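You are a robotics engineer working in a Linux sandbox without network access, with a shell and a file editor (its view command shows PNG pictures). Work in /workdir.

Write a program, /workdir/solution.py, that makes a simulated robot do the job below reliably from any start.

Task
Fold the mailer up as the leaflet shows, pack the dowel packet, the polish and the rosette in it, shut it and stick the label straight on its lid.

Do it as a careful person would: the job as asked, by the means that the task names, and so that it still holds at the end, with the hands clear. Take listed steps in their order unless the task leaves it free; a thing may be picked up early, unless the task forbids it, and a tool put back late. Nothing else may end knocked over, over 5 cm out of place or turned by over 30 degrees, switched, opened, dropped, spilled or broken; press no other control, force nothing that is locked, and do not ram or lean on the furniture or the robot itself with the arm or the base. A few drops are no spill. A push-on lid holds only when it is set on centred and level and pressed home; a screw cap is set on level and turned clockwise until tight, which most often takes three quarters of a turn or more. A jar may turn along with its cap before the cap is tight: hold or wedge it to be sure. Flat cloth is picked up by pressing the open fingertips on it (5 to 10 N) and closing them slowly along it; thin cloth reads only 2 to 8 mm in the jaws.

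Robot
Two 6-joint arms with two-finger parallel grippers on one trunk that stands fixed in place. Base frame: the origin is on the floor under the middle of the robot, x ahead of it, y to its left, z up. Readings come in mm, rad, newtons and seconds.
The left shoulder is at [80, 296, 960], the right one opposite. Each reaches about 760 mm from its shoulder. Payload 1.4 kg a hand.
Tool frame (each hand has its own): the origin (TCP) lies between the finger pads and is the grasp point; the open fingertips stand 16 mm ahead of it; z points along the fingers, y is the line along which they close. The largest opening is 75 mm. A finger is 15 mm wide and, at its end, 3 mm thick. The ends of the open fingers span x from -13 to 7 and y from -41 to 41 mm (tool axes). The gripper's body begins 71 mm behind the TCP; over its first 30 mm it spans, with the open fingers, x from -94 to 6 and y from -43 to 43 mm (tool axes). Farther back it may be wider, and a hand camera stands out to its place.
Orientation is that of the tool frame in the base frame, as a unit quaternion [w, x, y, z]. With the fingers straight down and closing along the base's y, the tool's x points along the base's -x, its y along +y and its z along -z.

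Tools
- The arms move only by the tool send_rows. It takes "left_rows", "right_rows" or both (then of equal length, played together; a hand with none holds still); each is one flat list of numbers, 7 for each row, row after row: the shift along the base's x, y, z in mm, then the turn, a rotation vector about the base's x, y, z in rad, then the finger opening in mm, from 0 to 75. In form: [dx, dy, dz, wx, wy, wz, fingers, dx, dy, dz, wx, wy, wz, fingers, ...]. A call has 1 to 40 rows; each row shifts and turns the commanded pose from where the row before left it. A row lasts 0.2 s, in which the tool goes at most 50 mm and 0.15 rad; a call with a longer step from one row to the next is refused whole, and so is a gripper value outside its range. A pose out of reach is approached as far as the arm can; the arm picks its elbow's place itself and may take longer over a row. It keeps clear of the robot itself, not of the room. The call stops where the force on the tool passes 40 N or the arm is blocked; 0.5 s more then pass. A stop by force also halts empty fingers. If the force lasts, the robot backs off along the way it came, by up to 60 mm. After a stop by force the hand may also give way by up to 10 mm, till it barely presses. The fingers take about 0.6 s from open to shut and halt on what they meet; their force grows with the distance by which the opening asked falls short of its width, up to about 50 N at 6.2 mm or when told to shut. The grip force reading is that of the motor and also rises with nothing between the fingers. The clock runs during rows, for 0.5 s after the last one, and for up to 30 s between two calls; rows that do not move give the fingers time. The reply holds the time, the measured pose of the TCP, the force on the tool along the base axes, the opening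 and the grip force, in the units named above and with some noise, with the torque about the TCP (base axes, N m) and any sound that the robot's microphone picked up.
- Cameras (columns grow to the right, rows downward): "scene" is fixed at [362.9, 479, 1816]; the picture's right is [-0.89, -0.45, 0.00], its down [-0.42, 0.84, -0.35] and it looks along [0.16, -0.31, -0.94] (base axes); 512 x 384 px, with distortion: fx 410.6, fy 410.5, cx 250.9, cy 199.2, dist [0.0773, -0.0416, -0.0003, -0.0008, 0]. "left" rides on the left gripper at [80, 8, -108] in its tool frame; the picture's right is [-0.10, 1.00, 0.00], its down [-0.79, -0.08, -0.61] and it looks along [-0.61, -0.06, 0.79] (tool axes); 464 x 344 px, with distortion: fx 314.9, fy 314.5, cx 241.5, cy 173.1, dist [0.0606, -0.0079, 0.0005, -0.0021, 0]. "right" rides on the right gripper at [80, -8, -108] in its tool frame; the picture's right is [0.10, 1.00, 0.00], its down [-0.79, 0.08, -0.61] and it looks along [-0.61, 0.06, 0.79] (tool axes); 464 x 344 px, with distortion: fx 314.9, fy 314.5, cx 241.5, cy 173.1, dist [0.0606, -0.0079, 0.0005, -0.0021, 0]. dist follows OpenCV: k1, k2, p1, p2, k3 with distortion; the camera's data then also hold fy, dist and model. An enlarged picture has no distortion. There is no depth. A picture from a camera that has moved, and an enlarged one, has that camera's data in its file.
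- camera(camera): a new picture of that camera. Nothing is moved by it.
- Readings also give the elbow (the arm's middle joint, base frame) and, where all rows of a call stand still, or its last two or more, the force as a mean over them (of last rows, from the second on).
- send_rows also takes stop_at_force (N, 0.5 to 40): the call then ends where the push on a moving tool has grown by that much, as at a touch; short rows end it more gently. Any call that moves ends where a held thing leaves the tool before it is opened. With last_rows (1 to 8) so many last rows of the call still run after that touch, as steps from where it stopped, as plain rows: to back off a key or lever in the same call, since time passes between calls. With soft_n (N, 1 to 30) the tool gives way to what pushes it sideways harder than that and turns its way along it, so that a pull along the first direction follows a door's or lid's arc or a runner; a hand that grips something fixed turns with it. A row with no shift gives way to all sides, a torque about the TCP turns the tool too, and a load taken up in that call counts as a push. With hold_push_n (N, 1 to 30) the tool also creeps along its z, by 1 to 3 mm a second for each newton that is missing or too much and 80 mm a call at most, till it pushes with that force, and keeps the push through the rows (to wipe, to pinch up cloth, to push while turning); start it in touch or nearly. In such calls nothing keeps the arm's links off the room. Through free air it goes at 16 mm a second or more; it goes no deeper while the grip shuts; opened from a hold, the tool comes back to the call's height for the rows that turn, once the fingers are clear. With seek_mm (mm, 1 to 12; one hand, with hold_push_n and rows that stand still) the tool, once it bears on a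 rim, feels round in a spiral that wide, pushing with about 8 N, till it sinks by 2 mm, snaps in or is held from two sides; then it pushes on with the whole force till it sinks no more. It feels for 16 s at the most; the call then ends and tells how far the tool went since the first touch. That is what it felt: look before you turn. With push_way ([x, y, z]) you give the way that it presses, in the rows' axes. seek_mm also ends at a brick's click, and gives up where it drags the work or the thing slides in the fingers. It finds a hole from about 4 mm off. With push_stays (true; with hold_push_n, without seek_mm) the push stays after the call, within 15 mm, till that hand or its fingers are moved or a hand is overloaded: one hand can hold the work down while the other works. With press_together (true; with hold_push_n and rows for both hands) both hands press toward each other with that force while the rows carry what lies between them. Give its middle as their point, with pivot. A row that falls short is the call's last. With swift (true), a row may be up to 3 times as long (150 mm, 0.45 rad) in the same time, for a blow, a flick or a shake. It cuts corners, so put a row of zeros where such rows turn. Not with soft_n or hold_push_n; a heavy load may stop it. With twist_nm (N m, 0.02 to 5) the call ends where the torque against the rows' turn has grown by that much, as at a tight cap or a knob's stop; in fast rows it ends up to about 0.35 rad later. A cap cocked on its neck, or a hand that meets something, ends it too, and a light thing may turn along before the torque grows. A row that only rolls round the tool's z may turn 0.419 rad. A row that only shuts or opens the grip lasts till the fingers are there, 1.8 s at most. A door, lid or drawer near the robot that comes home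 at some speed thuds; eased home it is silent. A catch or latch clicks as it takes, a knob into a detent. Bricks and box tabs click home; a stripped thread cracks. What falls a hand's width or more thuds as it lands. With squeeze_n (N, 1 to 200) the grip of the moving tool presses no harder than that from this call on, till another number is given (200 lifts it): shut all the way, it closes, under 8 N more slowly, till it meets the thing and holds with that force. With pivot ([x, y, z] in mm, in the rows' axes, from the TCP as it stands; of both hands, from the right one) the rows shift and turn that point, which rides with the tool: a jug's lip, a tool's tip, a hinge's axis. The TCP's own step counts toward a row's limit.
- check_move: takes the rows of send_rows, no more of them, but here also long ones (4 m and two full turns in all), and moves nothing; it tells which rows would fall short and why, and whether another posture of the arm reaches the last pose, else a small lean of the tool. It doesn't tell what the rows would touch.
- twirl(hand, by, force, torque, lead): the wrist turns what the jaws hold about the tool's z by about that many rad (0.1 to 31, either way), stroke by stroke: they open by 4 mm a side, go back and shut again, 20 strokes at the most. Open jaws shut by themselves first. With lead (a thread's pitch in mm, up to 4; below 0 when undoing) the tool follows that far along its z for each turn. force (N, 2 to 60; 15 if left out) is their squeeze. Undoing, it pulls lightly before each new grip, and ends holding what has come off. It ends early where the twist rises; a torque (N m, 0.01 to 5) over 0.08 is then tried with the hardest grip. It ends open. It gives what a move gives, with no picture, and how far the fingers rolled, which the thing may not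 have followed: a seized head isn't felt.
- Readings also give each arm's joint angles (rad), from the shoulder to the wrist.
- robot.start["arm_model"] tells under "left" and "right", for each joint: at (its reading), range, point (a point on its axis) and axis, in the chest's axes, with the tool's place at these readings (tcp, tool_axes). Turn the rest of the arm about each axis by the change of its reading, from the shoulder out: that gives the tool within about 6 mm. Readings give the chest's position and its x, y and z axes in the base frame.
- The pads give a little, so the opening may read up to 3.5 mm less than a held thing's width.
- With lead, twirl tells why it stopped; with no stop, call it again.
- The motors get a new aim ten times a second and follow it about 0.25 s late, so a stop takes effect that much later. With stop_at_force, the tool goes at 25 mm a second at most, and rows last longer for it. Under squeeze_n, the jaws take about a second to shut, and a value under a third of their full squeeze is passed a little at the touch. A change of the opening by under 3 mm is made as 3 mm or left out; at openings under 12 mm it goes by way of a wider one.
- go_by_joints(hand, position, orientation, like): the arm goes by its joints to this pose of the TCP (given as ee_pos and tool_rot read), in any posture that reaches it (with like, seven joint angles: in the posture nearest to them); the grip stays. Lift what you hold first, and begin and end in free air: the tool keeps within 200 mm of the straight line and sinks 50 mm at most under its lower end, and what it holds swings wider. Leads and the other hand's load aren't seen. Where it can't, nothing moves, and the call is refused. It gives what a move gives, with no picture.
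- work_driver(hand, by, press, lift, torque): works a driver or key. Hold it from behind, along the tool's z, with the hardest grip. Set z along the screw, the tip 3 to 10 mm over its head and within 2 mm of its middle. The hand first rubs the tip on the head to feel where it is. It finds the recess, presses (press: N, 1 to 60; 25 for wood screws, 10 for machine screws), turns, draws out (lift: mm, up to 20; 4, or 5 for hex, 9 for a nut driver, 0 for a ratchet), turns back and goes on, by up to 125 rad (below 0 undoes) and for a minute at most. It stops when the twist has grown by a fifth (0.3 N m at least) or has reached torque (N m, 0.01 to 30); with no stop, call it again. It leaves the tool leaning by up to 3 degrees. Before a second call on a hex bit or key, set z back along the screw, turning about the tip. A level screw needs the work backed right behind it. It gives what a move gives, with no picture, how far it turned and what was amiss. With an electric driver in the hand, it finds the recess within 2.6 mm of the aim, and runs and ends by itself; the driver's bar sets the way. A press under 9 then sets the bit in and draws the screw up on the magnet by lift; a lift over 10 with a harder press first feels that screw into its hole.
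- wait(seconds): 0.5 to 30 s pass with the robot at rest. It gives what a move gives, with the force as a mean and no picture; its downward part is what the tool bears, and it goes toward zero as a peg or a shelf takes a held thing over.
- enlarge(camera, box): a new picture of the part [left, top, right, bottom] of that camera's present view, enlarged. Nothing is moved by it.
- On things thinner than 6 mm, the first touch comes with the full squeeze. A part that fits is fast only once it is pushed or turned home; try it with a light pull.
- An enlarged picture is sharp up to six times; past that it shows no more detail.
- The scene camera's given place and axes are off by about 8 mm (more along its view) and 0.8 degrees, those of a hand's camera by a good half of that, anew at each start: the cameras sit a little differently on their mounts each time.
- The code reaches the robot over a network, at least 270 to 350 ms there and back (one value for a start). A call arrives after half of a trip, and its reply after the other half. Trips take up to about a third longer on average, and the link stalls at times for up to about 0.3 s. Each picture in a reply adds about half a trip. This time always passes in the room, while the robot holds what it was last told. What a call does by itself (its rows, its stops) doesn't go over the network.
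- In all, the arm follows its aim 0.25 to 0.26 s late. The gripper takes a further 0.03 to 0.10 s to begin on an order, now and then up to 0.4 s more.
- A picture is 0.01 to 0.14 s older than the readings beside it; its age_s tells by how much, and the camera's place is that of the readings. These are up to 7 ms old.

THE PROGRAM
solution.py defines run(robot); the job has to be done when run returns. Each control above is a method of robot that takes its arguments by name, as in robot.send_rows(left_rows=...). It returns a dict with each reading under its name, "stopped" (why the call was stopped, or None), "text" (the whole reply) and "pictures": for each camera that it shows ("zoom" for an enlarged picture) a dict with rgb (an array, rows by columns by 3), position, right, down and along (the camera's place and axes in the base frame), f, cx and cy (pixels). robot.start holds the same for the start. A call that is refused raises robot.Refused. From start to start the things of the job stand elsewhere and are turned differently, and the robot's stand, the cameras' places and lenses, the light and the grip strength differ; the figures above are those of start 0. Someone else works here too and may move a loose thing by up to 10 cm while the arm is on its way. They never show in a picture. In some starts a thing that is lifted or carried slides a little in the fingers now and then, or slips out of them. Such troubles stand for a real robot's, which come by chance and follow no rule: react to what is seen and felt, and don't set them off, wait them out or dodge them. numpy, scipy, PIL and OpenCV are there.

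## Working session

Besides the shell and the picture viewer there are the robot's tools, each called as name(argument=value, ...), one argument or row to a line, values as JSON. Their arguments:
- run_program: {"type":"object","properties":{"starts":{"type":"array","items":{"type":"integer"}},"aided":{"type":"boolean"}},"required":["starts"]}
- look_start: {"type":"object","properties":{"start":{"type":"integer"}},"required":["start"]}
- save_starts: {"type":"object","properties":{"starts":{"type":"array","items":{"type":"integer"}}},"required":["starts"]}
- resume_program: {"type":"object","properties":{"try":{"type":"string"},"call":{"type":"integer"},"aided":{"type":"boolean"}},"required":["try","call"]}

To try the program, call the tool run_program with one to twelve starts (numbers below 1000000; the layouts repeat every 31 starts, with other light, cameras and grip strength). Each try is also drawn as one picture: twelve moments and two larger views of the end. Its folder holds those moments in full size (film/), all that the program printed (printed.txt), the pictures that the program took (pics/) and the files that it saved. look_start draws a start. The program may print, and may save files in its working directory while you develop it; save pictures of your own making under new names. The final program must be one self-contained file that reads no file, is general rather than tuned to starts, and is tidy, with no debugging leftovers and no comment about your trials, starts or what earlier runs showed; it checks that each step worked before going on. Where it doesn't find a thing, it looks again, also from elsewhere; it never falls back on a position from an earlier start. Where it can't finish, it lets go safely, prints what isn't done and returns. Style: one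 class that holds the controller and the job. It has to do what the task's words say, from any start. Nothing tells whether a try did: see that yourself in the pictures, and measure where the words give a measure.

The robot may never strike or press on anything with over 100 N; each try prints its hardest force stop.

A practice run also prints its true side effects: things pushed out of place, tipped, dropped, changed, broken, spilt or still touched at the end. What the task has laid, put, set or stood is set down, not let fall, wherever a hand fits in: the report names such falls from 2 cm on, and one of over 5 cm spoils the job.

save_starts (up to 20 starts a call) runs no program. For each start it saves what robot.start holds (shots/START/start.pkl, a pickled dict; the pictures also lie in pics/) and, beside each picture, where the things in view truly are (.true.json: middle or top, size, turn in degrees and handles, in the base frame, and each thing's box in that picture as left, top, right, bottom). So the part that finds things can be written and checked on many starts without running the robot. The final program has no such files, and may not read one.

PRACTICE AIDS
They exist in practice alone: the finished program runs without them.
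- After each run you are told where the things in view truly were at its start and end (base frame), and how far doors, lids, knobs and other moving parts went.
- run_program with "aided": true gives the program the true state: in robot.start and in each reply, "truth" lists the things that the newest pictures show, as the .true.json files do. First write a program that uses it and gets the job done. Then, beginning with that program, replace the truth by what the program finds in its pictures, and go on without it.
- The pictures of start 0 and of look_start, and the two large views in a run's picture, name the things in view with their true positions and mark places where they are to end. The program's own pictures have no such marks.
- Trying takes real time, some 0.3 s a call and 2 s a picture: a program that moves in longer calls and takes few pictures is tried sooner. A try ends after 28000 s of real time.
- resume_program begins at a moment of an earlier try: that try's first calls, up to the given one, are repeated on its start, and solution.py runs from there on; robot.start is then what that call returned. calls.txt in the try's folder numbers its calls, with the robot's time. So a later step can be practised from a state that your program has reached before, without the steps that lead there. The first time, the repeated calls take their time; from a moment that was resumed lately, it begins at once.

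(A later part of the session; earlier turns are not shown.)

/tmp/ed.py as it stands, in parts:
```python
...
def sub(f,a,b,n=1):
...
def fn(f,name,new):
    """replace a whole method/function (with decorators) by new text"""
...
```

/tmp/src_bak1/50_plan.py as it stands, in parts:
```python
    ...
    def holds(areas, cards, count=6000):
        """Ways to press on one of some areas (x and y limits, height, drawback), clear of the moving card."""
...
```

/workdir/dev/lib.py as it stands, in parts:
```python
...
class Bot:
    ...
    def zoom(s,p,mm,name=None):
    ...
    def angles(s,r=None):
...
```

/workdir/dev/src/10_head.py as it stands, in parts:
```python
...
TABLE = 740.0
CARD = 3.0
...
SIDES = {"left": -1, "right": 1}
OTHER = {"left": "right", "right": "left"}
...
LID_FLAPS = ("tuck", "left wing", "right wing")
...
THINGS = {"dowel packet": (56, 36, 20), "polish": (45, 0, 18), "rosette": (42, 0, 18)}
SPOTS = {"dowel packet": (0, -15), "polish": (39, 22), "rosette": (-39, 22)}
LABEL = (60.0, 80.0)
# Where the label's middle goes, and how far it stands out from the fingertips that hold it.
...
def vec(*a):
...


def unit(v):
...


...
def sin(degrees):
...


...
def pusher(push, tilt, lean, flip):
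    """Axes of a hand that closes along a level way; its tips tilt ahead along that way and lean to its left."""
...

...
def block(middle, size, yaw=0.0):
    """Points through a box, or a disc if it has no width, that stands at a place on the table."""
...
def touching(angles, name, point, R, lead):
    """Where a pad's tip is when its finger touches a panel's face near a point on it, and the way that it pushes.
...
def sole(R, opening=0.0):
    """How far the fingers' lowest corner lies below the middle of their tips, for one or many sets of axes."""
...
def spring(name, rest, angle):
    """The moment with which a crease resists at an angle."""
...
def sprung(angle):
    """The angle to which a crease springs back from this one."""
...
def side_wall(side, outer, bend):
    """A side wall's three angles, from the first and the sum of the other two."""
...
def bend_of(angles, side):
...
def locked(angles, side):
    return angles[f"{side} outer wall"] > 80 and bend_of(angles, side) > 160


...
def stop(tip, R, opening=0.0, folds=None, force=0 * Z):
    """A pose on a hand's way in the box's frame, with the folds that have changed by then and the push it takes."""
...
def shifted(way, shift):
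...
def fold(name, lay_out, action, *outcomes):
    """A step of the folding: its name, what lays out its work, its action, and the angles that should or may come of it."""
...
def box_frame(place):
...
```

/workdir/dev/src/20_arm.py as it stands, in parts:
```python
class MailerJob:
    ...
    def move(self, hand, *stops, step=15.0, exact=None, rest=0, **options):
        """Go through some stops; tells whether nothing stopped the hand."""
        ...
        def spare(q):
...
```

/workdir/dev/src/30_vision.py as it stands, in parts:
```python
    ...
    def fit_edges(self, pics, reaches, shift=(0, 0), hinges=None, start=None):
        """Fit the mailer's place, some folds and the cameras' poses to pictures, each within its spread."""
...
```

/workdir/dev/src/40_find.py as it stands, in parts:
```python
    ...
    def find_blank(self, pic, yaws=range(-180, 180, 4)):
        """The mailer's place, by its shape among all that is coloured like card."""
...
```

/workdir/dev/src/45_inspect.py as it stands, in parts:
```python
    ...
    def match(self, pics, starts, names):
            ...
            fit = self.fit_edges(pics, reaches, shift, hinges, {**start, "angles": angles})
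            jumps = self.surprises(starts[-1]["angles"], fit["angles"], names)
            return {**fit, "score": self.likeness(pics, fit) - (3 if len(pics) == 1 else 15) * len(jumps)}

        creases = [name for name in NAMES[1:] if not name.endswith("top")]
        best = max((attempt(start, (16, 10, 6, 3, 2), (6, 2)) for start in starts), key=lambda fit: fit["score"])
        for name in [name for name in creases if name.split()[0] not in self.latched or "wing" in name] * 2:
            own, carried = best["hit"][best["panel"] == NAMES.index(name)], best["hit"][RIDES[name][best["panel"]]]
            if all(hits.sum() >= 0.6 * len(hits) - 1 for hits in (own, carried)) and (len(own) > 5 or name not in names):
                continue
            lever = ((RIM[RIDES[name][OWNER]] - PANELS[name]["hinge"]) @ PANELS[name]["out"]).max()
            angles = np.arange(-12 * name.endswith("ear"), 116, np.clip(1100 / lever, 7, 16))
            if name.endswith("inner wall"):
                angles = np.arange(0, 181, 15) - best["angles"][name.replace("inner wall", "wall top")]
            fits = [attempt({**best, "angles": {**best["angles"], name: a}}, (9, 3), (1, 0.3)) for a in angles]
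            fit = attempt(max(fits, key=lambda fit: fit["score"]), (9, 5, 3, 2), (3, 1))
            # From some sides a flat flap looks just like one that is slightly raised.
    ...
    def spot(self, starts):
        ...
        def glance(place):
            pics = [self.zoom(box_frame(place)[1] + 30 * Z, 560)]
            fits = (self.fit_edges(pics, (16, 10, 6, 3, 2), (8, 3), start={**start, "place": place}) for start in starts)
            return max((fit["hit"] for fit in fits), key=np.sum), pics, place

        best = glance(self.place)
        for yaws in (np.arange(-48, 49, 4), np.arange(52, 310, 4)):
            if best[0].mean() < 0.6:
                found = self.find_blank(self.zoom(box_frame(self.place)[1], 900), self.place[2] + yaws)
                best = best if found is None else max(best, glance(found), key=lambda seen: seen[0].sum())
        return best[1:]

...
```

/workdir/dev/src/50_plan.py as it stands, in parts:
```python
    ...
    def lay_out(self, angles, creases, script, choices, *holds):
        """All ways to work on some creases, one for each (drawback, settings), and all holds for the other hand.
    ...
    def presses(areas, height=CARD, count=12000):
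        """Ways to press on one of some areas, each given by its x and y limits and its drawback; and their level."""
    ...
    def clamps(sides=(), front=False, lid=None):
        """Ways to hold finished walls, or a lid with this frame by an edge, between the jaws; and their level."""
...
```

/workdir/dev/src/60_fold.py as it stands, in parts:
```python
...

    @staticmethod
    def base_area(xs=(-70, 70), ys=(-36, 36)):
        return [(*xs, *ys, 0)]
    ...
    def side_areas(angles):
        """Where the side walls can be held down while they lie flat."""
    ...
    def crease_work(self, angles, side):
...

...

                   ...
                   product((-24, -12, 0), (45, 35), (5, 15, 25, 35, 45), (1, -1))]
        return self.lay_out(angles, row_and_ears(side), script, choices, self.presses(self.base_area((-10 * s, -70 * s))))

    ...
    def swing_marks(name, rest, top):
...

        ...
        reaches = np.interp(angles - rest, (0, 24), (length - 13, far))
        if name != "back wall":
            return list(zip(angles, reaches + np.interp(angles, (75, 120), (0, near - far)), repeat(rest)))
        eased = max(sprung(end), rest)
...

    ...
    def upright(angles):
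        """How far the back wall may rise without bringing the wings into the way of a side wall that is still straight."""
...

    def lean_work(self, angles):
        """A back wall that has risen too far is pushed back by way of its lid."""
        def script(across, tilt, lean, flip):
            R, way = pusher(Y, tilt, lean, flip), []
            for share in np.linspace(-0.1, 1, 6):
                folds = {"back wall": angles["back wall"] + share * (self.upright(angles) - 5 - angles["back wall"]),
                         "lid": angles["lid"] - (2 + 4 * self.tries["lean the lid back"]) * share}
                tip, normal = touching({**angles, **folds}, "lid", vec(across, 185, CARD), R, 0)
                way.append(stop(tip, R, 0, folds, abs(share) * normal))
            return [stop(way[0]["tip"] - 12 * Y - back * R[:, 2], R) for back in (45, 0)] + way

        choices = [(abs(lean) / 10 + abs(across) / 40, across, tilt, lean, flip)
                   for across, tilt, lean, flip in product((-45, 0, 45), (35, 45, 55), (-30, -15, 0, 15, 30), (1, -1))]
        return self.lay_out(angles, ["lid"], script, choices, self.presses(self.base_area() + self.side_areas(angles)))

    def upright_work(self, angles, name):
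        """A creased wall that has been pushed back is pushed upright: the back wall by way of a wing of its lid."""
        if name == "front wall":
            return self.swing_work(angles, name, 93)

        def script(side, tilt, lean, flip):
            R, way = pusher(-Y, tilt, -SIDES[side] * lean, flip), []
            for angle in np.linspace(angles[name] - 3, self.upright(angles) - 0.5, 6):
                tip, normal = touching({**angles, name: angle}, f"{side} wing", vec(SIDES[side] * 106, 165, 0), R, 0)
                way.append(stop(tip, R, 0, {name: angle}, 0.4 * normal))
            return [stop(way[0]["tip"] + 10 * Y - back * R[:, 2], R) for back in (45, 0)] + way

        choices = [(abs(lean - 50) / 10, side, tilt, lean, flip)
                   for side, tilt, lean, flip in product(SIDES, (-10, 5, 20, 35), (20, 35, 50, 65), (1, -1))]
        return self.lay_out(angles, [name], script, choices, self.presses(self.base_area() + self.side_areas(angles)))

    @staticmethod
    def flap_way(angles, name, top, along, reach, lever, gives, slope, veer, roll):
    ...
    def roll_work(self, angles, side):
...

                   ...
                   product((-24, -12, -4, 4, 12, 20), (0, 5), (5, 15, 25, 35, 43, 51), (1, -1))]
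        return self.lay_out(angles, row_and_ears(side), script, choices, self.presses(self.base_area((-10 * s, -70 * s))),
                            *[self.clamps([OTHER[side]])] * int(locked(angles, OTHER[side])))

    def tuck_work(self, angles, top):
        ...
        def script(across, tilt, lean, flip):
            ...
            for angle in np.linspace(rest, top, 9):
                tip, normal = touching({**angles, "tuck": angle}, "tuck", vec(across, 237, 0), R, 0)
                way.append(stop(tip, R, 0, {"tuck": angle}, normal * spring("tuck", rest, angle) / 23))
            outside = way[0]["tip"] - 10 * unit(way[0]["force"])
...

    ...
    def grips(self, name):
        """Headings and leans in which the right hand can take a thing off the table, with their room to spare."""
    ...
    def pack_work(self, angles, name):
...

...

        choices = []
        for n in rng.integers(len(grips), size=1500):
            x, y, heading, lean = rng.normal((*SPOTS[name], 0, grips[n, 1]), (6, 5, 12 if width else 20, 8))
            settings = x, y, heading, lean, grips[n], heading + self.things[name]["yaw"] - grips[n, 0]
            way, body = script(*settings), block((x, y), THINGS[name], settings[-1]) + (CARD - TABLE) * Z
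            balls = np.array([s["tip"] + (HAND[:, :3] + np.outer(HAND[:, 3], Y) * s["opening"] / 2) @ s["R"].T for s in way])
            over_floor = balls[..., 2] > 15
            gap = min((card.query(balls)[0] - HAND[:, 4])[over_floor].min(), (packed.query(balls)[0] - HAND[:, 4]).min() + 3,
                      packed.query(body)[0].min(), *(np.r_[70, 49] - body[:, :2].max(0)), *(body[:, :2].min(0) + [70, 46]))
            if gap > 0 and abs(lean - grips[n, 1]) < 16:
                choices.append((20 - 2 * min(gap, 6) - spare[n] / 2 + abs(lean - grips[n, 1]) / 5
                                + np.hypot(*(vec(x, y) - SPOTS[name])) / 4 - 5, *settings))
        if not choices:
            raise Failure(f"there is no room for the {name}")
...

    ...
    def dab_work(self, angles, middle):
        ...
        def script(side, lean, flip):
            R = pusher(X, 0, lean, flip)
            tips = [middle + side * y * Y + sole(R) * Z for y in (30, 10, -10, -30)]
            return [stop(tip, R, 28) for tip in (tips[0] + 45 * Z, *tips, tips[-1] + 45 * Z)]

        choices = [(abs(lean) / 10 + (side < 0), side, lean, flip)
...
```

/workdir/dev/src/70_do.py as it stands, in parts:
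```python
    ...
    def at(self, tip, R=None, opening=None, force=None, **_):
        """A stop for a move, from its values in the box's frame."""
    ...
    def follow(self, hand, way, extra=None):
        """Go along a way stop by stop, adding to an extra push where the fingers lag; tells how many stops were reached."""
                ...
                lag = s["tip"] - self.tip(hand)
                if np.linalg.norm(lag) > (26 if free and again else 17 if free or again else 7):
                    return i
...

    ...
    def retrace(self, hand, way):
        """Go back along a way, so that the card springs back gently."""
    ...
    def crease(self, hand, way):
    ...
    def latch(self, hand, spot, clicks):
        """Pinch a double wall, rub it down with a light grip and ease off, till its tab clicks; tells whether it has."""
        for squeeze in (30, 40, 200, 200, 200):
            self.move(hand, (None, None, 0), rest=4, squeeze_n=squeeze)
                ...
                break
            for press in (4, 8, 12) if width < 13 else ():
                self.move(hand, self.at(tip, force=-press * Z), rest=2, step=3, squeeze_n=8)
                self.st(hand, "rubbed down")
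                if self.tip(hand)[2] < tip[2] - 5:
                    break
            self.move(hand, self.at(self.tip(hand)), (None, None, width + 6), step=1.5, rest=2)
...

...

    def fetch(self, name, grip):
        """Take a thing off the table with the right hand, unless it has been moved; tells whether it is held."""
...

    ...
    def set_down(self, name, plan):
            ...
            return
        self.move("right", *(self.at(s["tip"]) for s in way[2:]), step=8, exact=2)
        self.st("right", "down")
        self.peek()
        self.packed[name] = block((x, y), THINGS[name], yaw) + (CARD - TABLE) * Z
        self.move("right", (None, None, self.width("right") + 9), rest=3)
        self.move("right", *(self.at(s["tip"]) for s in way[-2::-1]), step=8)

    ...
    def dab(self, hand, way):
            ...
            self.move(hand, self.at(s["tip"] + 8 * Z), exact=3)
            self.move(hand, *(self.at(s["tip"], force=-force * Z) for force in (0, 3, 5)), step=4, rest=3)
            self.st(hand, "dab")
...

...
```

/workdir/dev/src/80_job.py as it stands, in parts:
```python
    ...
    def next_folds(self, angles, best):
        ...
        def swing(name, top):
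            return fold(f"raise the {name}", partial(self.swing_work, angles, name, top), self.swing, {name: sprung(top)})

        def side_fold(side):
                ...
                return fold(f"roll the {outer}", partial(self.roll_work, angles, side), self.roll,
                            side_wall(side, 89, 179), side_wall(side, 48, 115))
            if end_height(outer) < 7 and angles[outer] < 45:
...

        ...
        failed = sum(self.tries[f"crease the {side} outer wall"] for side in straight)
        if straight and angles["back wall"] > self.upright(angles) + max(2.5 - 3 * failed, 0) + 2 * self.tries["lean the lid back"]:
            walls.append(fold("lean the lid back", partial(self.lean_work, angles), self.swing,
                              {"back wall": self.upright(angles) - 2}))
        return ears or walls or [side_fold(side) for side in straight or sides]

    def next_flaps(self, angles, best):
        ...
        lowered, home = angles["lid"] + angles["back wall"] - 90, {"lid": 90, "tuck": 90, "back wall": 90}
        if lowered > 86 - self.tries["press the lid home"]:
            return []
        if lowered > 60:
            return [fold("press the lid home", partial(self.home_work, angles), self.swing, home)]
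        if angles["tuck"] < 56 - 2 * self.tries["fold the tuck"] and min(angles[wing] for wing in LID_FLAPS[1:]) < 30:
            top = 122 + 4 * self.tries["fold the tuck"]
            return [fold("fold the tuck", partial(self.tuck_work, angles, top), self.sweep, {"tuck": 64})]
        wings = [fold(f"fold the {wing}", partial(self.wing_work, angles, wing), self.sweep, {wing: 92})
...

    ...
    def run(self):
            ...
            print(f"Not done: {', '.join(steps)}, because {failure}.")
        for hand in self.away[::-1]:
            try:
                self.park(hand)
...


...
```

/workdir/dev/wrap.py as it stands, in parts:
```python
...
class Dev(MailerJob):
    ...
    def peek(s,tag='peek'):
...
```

View /workdir/pics/a.png

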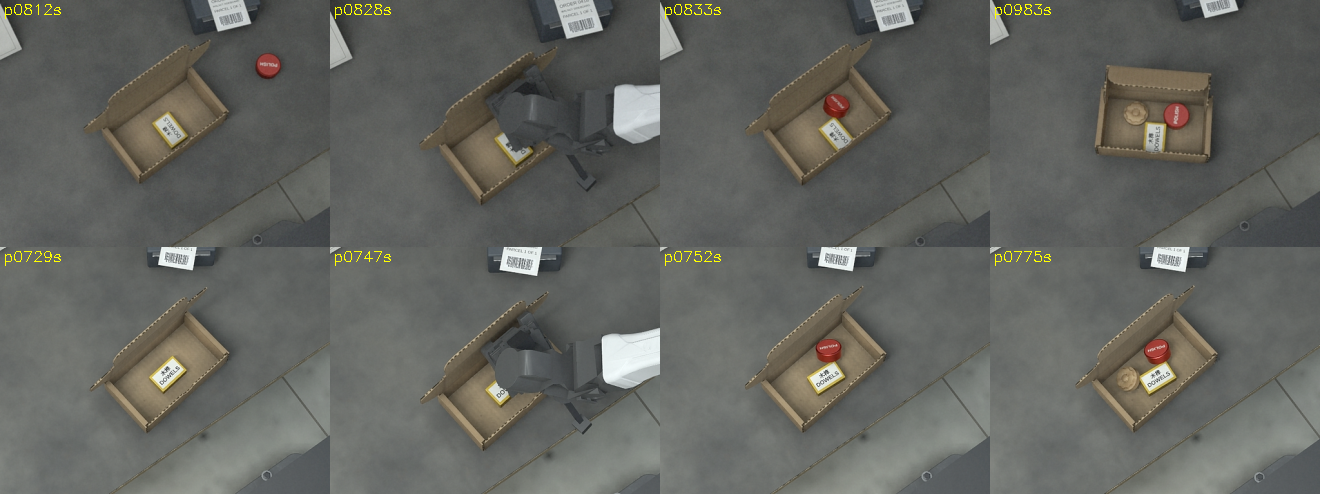

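```bash
cd /workdir/dev; cat ed.py; sed -n 8,20p src/20_arm.py; cat > /tmp/p1.py <<'E'
from ed import *
# vision
sub('45_inspect.py','''            fits = (self.fit_edges(pics, (16, 10, 6, 3, 2), (8, 3), start={**start, "place": place}) for start in starts)
''','''            walls = {name: 4 for name in ("front wall", "back wall", "lid") if self.angles[name] > 3}
            fits = (self.fit_edges(pics, (16, 10, 6, 3, 2), (8, 3), walls, {**start, "place": place}) for start in starts)
''')
sub('45_inspect.py','''        for yaws in (np.arange(-48, 49, 4), np.arange(52, 310, 4)):
            if best[0].mean() < 0.6:
                found = self.find_blank(self.zoom(box_frame(self.place)[1], 900), self.place[2] + yaws)
                best = best if found is None else max(best, glance(found), key=lambda seen: seen[0].sum())
''','''        for yaws, odds in ((np.arange(-48, 49, 4), 1), (np.arange(52, 310, 4), 1.25)):
            if best[0].mean() < 0.6:
                found = self.find_blank(self.zoom(box_frame(self.place)[1], 900), self.place[2] + yaws)
                if found is not None and (seen := glance(found))[0].sum() > odds * best[0].sum():
                    best = seen
''')
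sub('45_inspect.py','''            if all(hits.sum() >= 0.6 * len(hits) - 1 for hits in (own, carried)) and (len(own) > 5 or name not in names):
                continue
''','''            share = 0.9 if name in names and name in LID_FLAPS else 0.6
            if all(hits.sum() >= share * len(hits) - 1 for hits in (own, carried)) and (len(own) > 5 or name not in names):
                continue
''')
sub('10_head.py','''    return angles[f"{side} outer wall"] > 80 and bend_of(angles, side) > 160
''','''    """Only its tab keeps a side wall upright."""
    return angles[f"{side} outer wall"] > 78
''')
sub('10_head.py','''SPOTS = {"dowel packet": (0, -15), "polish": (39, 22), "rosette": (-39, 22)}
''','''# Where the corners of the things nearest to these points go in the tray, clear of the tuck and the wings.
SPOTS = {"dowel packet": ((-65, 44), (-1, 1)), "polish": ((65, 45), (1, 1)), "rosette": ((7, -34), (0, -1))}
''')
# front wall
sub('60_fold.py','''        if name != "back wall":
            return list(''','''        if name == "front wall":
            reaches = np.interp(angles - rest, (14, 40), (max(far, length + 1 - length * sin(min(rest, 90)) / 1.3), far))
        if name != "back wall":
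            return list(''')
sub('70_do.py','''(26 if free and again else 17 if free or again else 7)''','''(26 if again else 17) - 4 * (not free)''')
sub('80_job.py','''            return fold(f"raise the {name}", partial(self.swing_work, angles, name, top), self.swing, {name: sprung(top)})
''','''            action = self.sweep if name == "front wall" and self.tries["raise the front wall"] % 2 else self.swing
            return fold(f"raise the {name}", partial(self.swing_work, angles, name, top), action, {name: sprung(top)})
''')
# lid against a locked wall
fn('60_fold.py','lean_work','''    def lean_work(self, angles):
        """A lid that leans over the tray is pushed back: its back wall gives way or, once that is locked, its own crease."""
        held, tries = [side for side in SIDES if locked(angles, side)], self.tries["lean the lid back"]
        ends = (angles["back wall"] - 4, -17 - 5 * tries) if held else (self.upright(angles) - 5, angles["lid"] - 3 - 4 * tries)

        def script(across, tilt, lean, flip):
            R, way = pusher(Y, tilt, lean, flip), []
            for share in np.linspace(-0.1, 1, 7):
                folds = {name: angles[name] + share * (end - angles[name]) for name, end in zip(("back wall", "lid"), ends)}
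                tip, normal = touching({**angles, **folds}, "tuck", vec(across, 230, CARD), R, 0)
                way.append(stop(tip, R, 0, folds, min(abs(2 * share), 1) * normal * (1.1 if held else 0.7)))
            return [stop(way[0]["tip"] - 14 * Y - back * R[:, 2], R) for back in (45, 0)] + way

        choices = [(abs(lean) / 12 + abs(across) / 40 + abs(tilt - 40) / 15, across, tilt, lean, flip) for across, tilt, lean, flip in
                   product((-45, 0, 45), (25, 40, 55), (-45, -30, -15, 0, 15, 30, 45), (1, -1))]
        return self.lay_out(angles, ["lid"], script, choices, *self.holds(angles, self.base_area() + self.side_areas(angles), True))

    def seat_work(self, angles, side):
        """The shut fingers press on the top of a double wall whose tab has not clicked."""
        def script(tilt, lean, flip):
            R = pusher(Y, tilt, lean, flip)
            tip = vec(SIDES[side] * 89.7 - 5 * np.sign(lean), -5, 56 + sole(R))
            return [stop(tip + 45 * Z, R), stop(tip, R, force=-14 * Z), stop(tip + 45 * Z, R)]

        choices = [(abs(tilt) / 10 + abs(lean) / 4, tilt, lean, flip)
                   for tilt, lean, flip in product(range(-15, 46, 15), range(-30, 31, 15), (1, -1))]
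        return self.lay_out(angles, ["base"], script, choices)
''')
sub('60_fold.py','''    @staticmethod
    def scoop_way(''','''    def holds(self, angles, areas, front=False):
        """The kinds of holds for the other hand: a press on some areas and, once a side wall is locked, a clamp."""
        held = [side for side in SIDES if locked(angles, side)]
        return [self.presses(areas)] + ([self.clamps(held, front)] if held else [])

    @staticmethod
    def scoop_way(''')
sub('60_fold.py','''script, choices, self.presses(self.base_area((-10 * s, -70 * s))),
                            *[self.clamps([OTHER[side]])] * int(locked(angles, OTHER[side])))''','''script, choices, *self.holds(angles, self.base_area((-10 * s, -70 * s))))''')
sub('60_fold.py','''script, choices, self.presses(self.base_area((-10 * s, -70 * s))))''','''script, choices, *self.holds(angles, self.base_area((-10 * s, -70 * s))))''')
sub('60_fold.py','''        return self.lay_out(angles, [name], script, choices, self.presses(self.base_area() + self.side_areas(angles)))

    def wing_work''','''        return self.lay_out(angles, [name], script, choices, *self.holds(angles, self.base_area() + self.side_areas(angles)))

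    def wing_work''')
sub('80_job.py','''                            side_wall(side, 89, 179), side_wall(side, 48, 115))''','''                            {**side_wall(side, 89, 179), "back wall": 87}, side_wall(side, 48, 115))''')
sub('80_job.py','''        if straight and angles["back wall"] > self.upright(angles) + max(2.5 - 3 * failed, 0) + 2 * self.tries["lean the lid back"]:
            walls.append(fold("lean the lid back", partial(self.lean_work, angles), self.swing,
                              {"back wall": self.upright(angles) - 2}))
        return ears or walls or [side_fold(side) for side in straight or sides]
''','''        lean, leeway = partial(fold, "lean the lid back", partial(self.lean_work, angles), self.swing), self.tries["lean the lid back"]
        if len(sides) == 1 and angles["back wall"] + angles["lid"] > 95.5 + 1.5 * leeway:
            walls.append(lean({"lid": 3}))
        elif len(sides) == 2 and straight and angles["back wall"] > self.upright(angles) + max(2.5 - 3 * failed, 0) + 2 * leeway:
            walls.append(lean({"back wall": self.upright(angles) - 2}))
        seats = [fold(name, partial(self.seat_work, angles, side), self.dab, {}) for side in SIDES.keys() - self.latched
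                 for name in [f"seat the {side} wall"] if angles is self.angles and self.clicks < 2 and self.tries[name] < 2]
        return ears or walls or [side_fold(side) for side in straight or sides] or seats
''')
# latch
sub('70_do.py','for squeeze in (30, 40, 200, 200, 200):','for squeeze in (30, 200, 200, 200, 200, 200):')
sub('70_do.py','''            for press in (4, 8, 12) if width < 13 else ():''','''            for press in (6, 12, 16, 20) if width < 13 else ():''')
sub('70_do.py','''                if self.tip(hand)[2] < tip[2] - 5:
''','''                if self.tip(hand)[2] < max(tip[2] - 7, 12) or self.clicks > clicks:
''')
sub('70_do.py','''self.at(s["tip"], force=-force * Z) for force in (0, 3, 5))''','''self.at(s["tip"], force=share * s["force"]) for share in (0, 0.6, 1))''')
sub('60_fold.py','''            tips = [middle + side * y * Y + sole(R) * Z for y in (30, 10, -10, -30)]
            return [stop(tip, R, 28) for tip in (tips[0] + 45 * Z, *tips, tips[-1] + 45 * Z)]
''','''            dabs = [stop(middle + side * y * Y + sole(R) * Z, R, 28, force=-5 * Z) for y in (30, 10, -10, -30)]
            return [stop(dabs[0]["tip"] + 45 * Z, R, 28), *dabs, stop(dabs[-1]["tip"] + 45 * Z, R, 28)]
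''')
# tuck
sub('60_fold.py','vec(across, 237, 0), R, 0)','vec(across, np.interp(angle - rest, (0, 30), (237, 241.5)), 0), R, 0)')
sub('60_fold.py','spring("tuck", rest, angle) / 23','spring("tuck", rest, angle) / 25')
# packing
sub('60_fold.py','''        choices = []
        for n in rng.integers(len(grips), size=1500):
            x, y, heading, lean = rng.normal((*SPOTS[name], 0, grips[n, 1]), (6, 5, 12 if width else 20, 8))
            settings = x, y, heading, lean, grips[n], heading + self.things[name]["yaw"] - grips[n, 0]
            way, body = script(*settings), block((x, y), THINGS[name], settings[-1]) + (CARD - TABLE) * Z
''','''        choices, (corner, outward) = [], np.array(SPOTS[name])
        for n in rng.integers(len(grips), size=1500):
            *offset, heading, lean = rng.normal((0, 0, 0, grips[n, 1]), (4, 3, 9 if width else 20, 8))
            yaw = heading + self.things[name]["yaw"] - grips[n, 0]
            x, y = corner + offset - outward * block((0, 0), THINGS[name], yaw)[:, :2].max(0)
            settings = x, y, heading, lean, grips[n], yaw
            way, body = script(*settings), block((x, y), THINGS[name], yaw) + (CARD - TABLE) * Z
''')
sub('60_fold.py','''                      packed.query(body)[0].min(), *(np.r_[70, 49] - body[:, :2].max(0)), *(body[:, :2].min(0) + [70, 46]))
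            if gap > 0 and abs(lean - grips[n, 1]) < 16:
                choices.append((20 - 2 * min(gap, 6) - spare[n] / 2 + abs(lean - grips[n, 1]) / 5
                                + np.hypot(*(vec(x, y) - SPOTS[name])) / 4 - 5, *settings))
''','''                      packed.query(body)[0].min() - 3, *(np.r_[73, 50] - body[:, :2].max(0)), *(body[:, :2].min(0) + [73, 41]))
            if gap > 0 and abs(lean - grips[n, 1]) < 16:
                choices.append((15 - 2 * min(gap, 5) - spare[n] / 2 + abs(lean - grips[n, 1]) / 5 + np.hypot(*offset) / 2
                                + bool(width) * abs(heading) / 4, *settings))
''')
sub('70_do.py','''        self.move("right", *(self.at(s["tip"]) for s in way[2:]), step=8, exact=2)
        self.st("right", "down")
        self.peek()
        self.packed[name] = block((x, y), THINGS[name], yaw) + (CARD - TABLE) * Z
''','''        for again in (True, True, False):
            self.move("right", *(self.at(s["tip"]) for s in way[2:]), step=8, exact=2)
            self.st("right", "down")
            if not again or not self.packed or self.tip("right")[2] < way[-1]["tip"][2] + 7:
                break
            # It has come down on what is packed already.
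            away = min((vec(x, y) - point[:2] for points in self.packed.values() for point in points), key=np.linalg.norm)
            (x, y), way = (x, y) + 4 * unit(away), shifted(way, 4 * vec(*unit(away), 0))
            self.move("right", self.at(way[2]["tip"]), step=8)
        self.peek()
        self.packed[name] = block((x, y), THINGS[name], yaw) + (CARD - TABLE) * Z
''')
# lid home
sub('80_job.py','''        if lowered > 86 - self.tries["press the lid home"]:
            return []
        if lowered > 60:
            return [fold("press the lid home", partial(self.home_work, angles), self.swing, home)]
''','''        if lowered > 60:
            again = self.tries["press the lid home"] < (3 if self.ajar or lowered < 84 else 1)
            return [fold("press the lid home", partial(self.home_work, angles), self.press_home, home)] * (
                again and angles is self.angles)
''')
sub('70_do.py','''    def fetch(self''','''    def press_home(self, hand, way):
        self.move(hand, self.at(**way[1]), step=12, exact=1.5)
        self.follow(hand, way[2:])
        self.ajar = self.tip(hand)[2] > way[-1]["tip"][2] + 8
        self.peek()
        self.retrace(hand, way)

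    def fetch(self''')
sub('80_job.py','''        for hand in self.away[::-1]:
''','''        if self.ajar:
            print("Not done: the lid does not go all the way home.")
        for hand in self.away[::-1]:
''')
E
cp -r src src_102b; python3 /tmp/p1.py
```

```text
import re
def sub(f,a,b,n=1):
    p='/workdir/dev/src/'+f if not f.startswith('/') else f;s=open(p).read()
    assert s.count(a)>=1,('missing',f,a[:60])
    assert n==0 or s.count(a)==n,('count',s.count(a),a[:60])
    open(p,'w').write(s.replace(a,b))
def fn(f,name,new):
    """replace a whole method/function (with decorators) by new text"""
    p='/workdir/dev/src/'+f;s=open(p).read()
    m=re.search(r'^( *)(@staticmethod\n *)?def '+name+r'\(',s,re.M);assert m,name
    ind=m.group(1);rest=s[m.end():]
    e=re.search(r'\n+(?='+(ind+r'(def |@|# -)' if ind else r'\S')+')',rest)
    end=m.end()+(e.start() if e else len(rest.rstrip('\n')))
    if not new.strip(): s=s[:m.start()].rstrip('\n')+s[end:]
    else: s=s[:m.start()]+new.strip('\n')+s[end:]
    open(p,'w').write(s)
def add(f,new):
    p='/workdir/dev/src/'+f;s=open(p).read() if __import__('os').path.exists(p) else ''
    open(p,'w').write(s.rstrip('\n')+('\n\n' if s else '\n')+new.strip('\n')+'\n')
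        self.rng = np.random.default_rng(0)
        self.chain, self.mount, self.fix, self.apex = {}, {}, {}, {}
        self.aim, self.command, self.friction, self.doubt, self.way, self.grip = {}, {}, {}, {}, {}, {}
        self.scene_fix, self.corrected = np.zeros(6), {hand: 0 * Z for hand in SIDES}
        self.sightings, self.away = [], list(SIDES)
        self.place, self.angles = None, dict.fromkeys(NAMES[1:], 0.0)
        self.best, self.tries, self.clicks = dict(self.angles), Counter(), 0
        self.edge, self.end, self.clutter, self.things = 0.0, -1000.0, np.zeros((0, 3)), {}
        self.latched, self.clamped = set(), None
        self.label, self.feeder, self.packed, self.carried = None, np.zeros((0, 3)), {}, {}
        self.map_room()
        for hand in SIDES:
            self.chain[hand] = self.read_chain(robot.start["arm_model"][hand])
```

```bash
cd /workdir/dev; grep -n "self.latched" src/*.py wrap.py | head -20; wc -l src/*.py wrap.py; cat ../solution.py
```

```text
src/20_arm.py:16:        self.latched, self.clamped = set(), None
src/45_inspect.py:27:                if locked(angles, side) or side in self.latched:
src/45_inspect.py:47:        for name in [name for name in creases if name.split()[0] not in self.latched or "wing" in name] * 2:
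src/70_do.py:147:                self.latched.add("left" if inward[0] > 0 else "right")
src/80_job.py:78:        seats = [fold(name, partial(self.seat_work, angles, side), self.dab, {}) for side in SIDES.keys() - self.latched
   478 src/10_head.py
   391 src/20_arm.py
   254 src/30_vision.py
   154 src/40_find.py
   173 src/45_inspect.py
   280 src/50_plan.py
   403 src/60_fold.py
   391 src/70_do.py
   320 src/80_job.py
   114 wrap.py
  2958 total
import os
os.environ['OMP_NUM_THREADS']=os.environ['OPENBLAS_NUM_THREADS']='1'
import sys
sys.path.insert(0,'/workdir/dev')
from wrap import *
def run(robot):
    b=Dev(robot);b.quorum=lambda t:5 if t<900 else 8 if t<1800 else 11 if t<2700 else 99
    b.watched=("pull up the back wall",)
    b.go_on(0,cap=4300,most=5)
```

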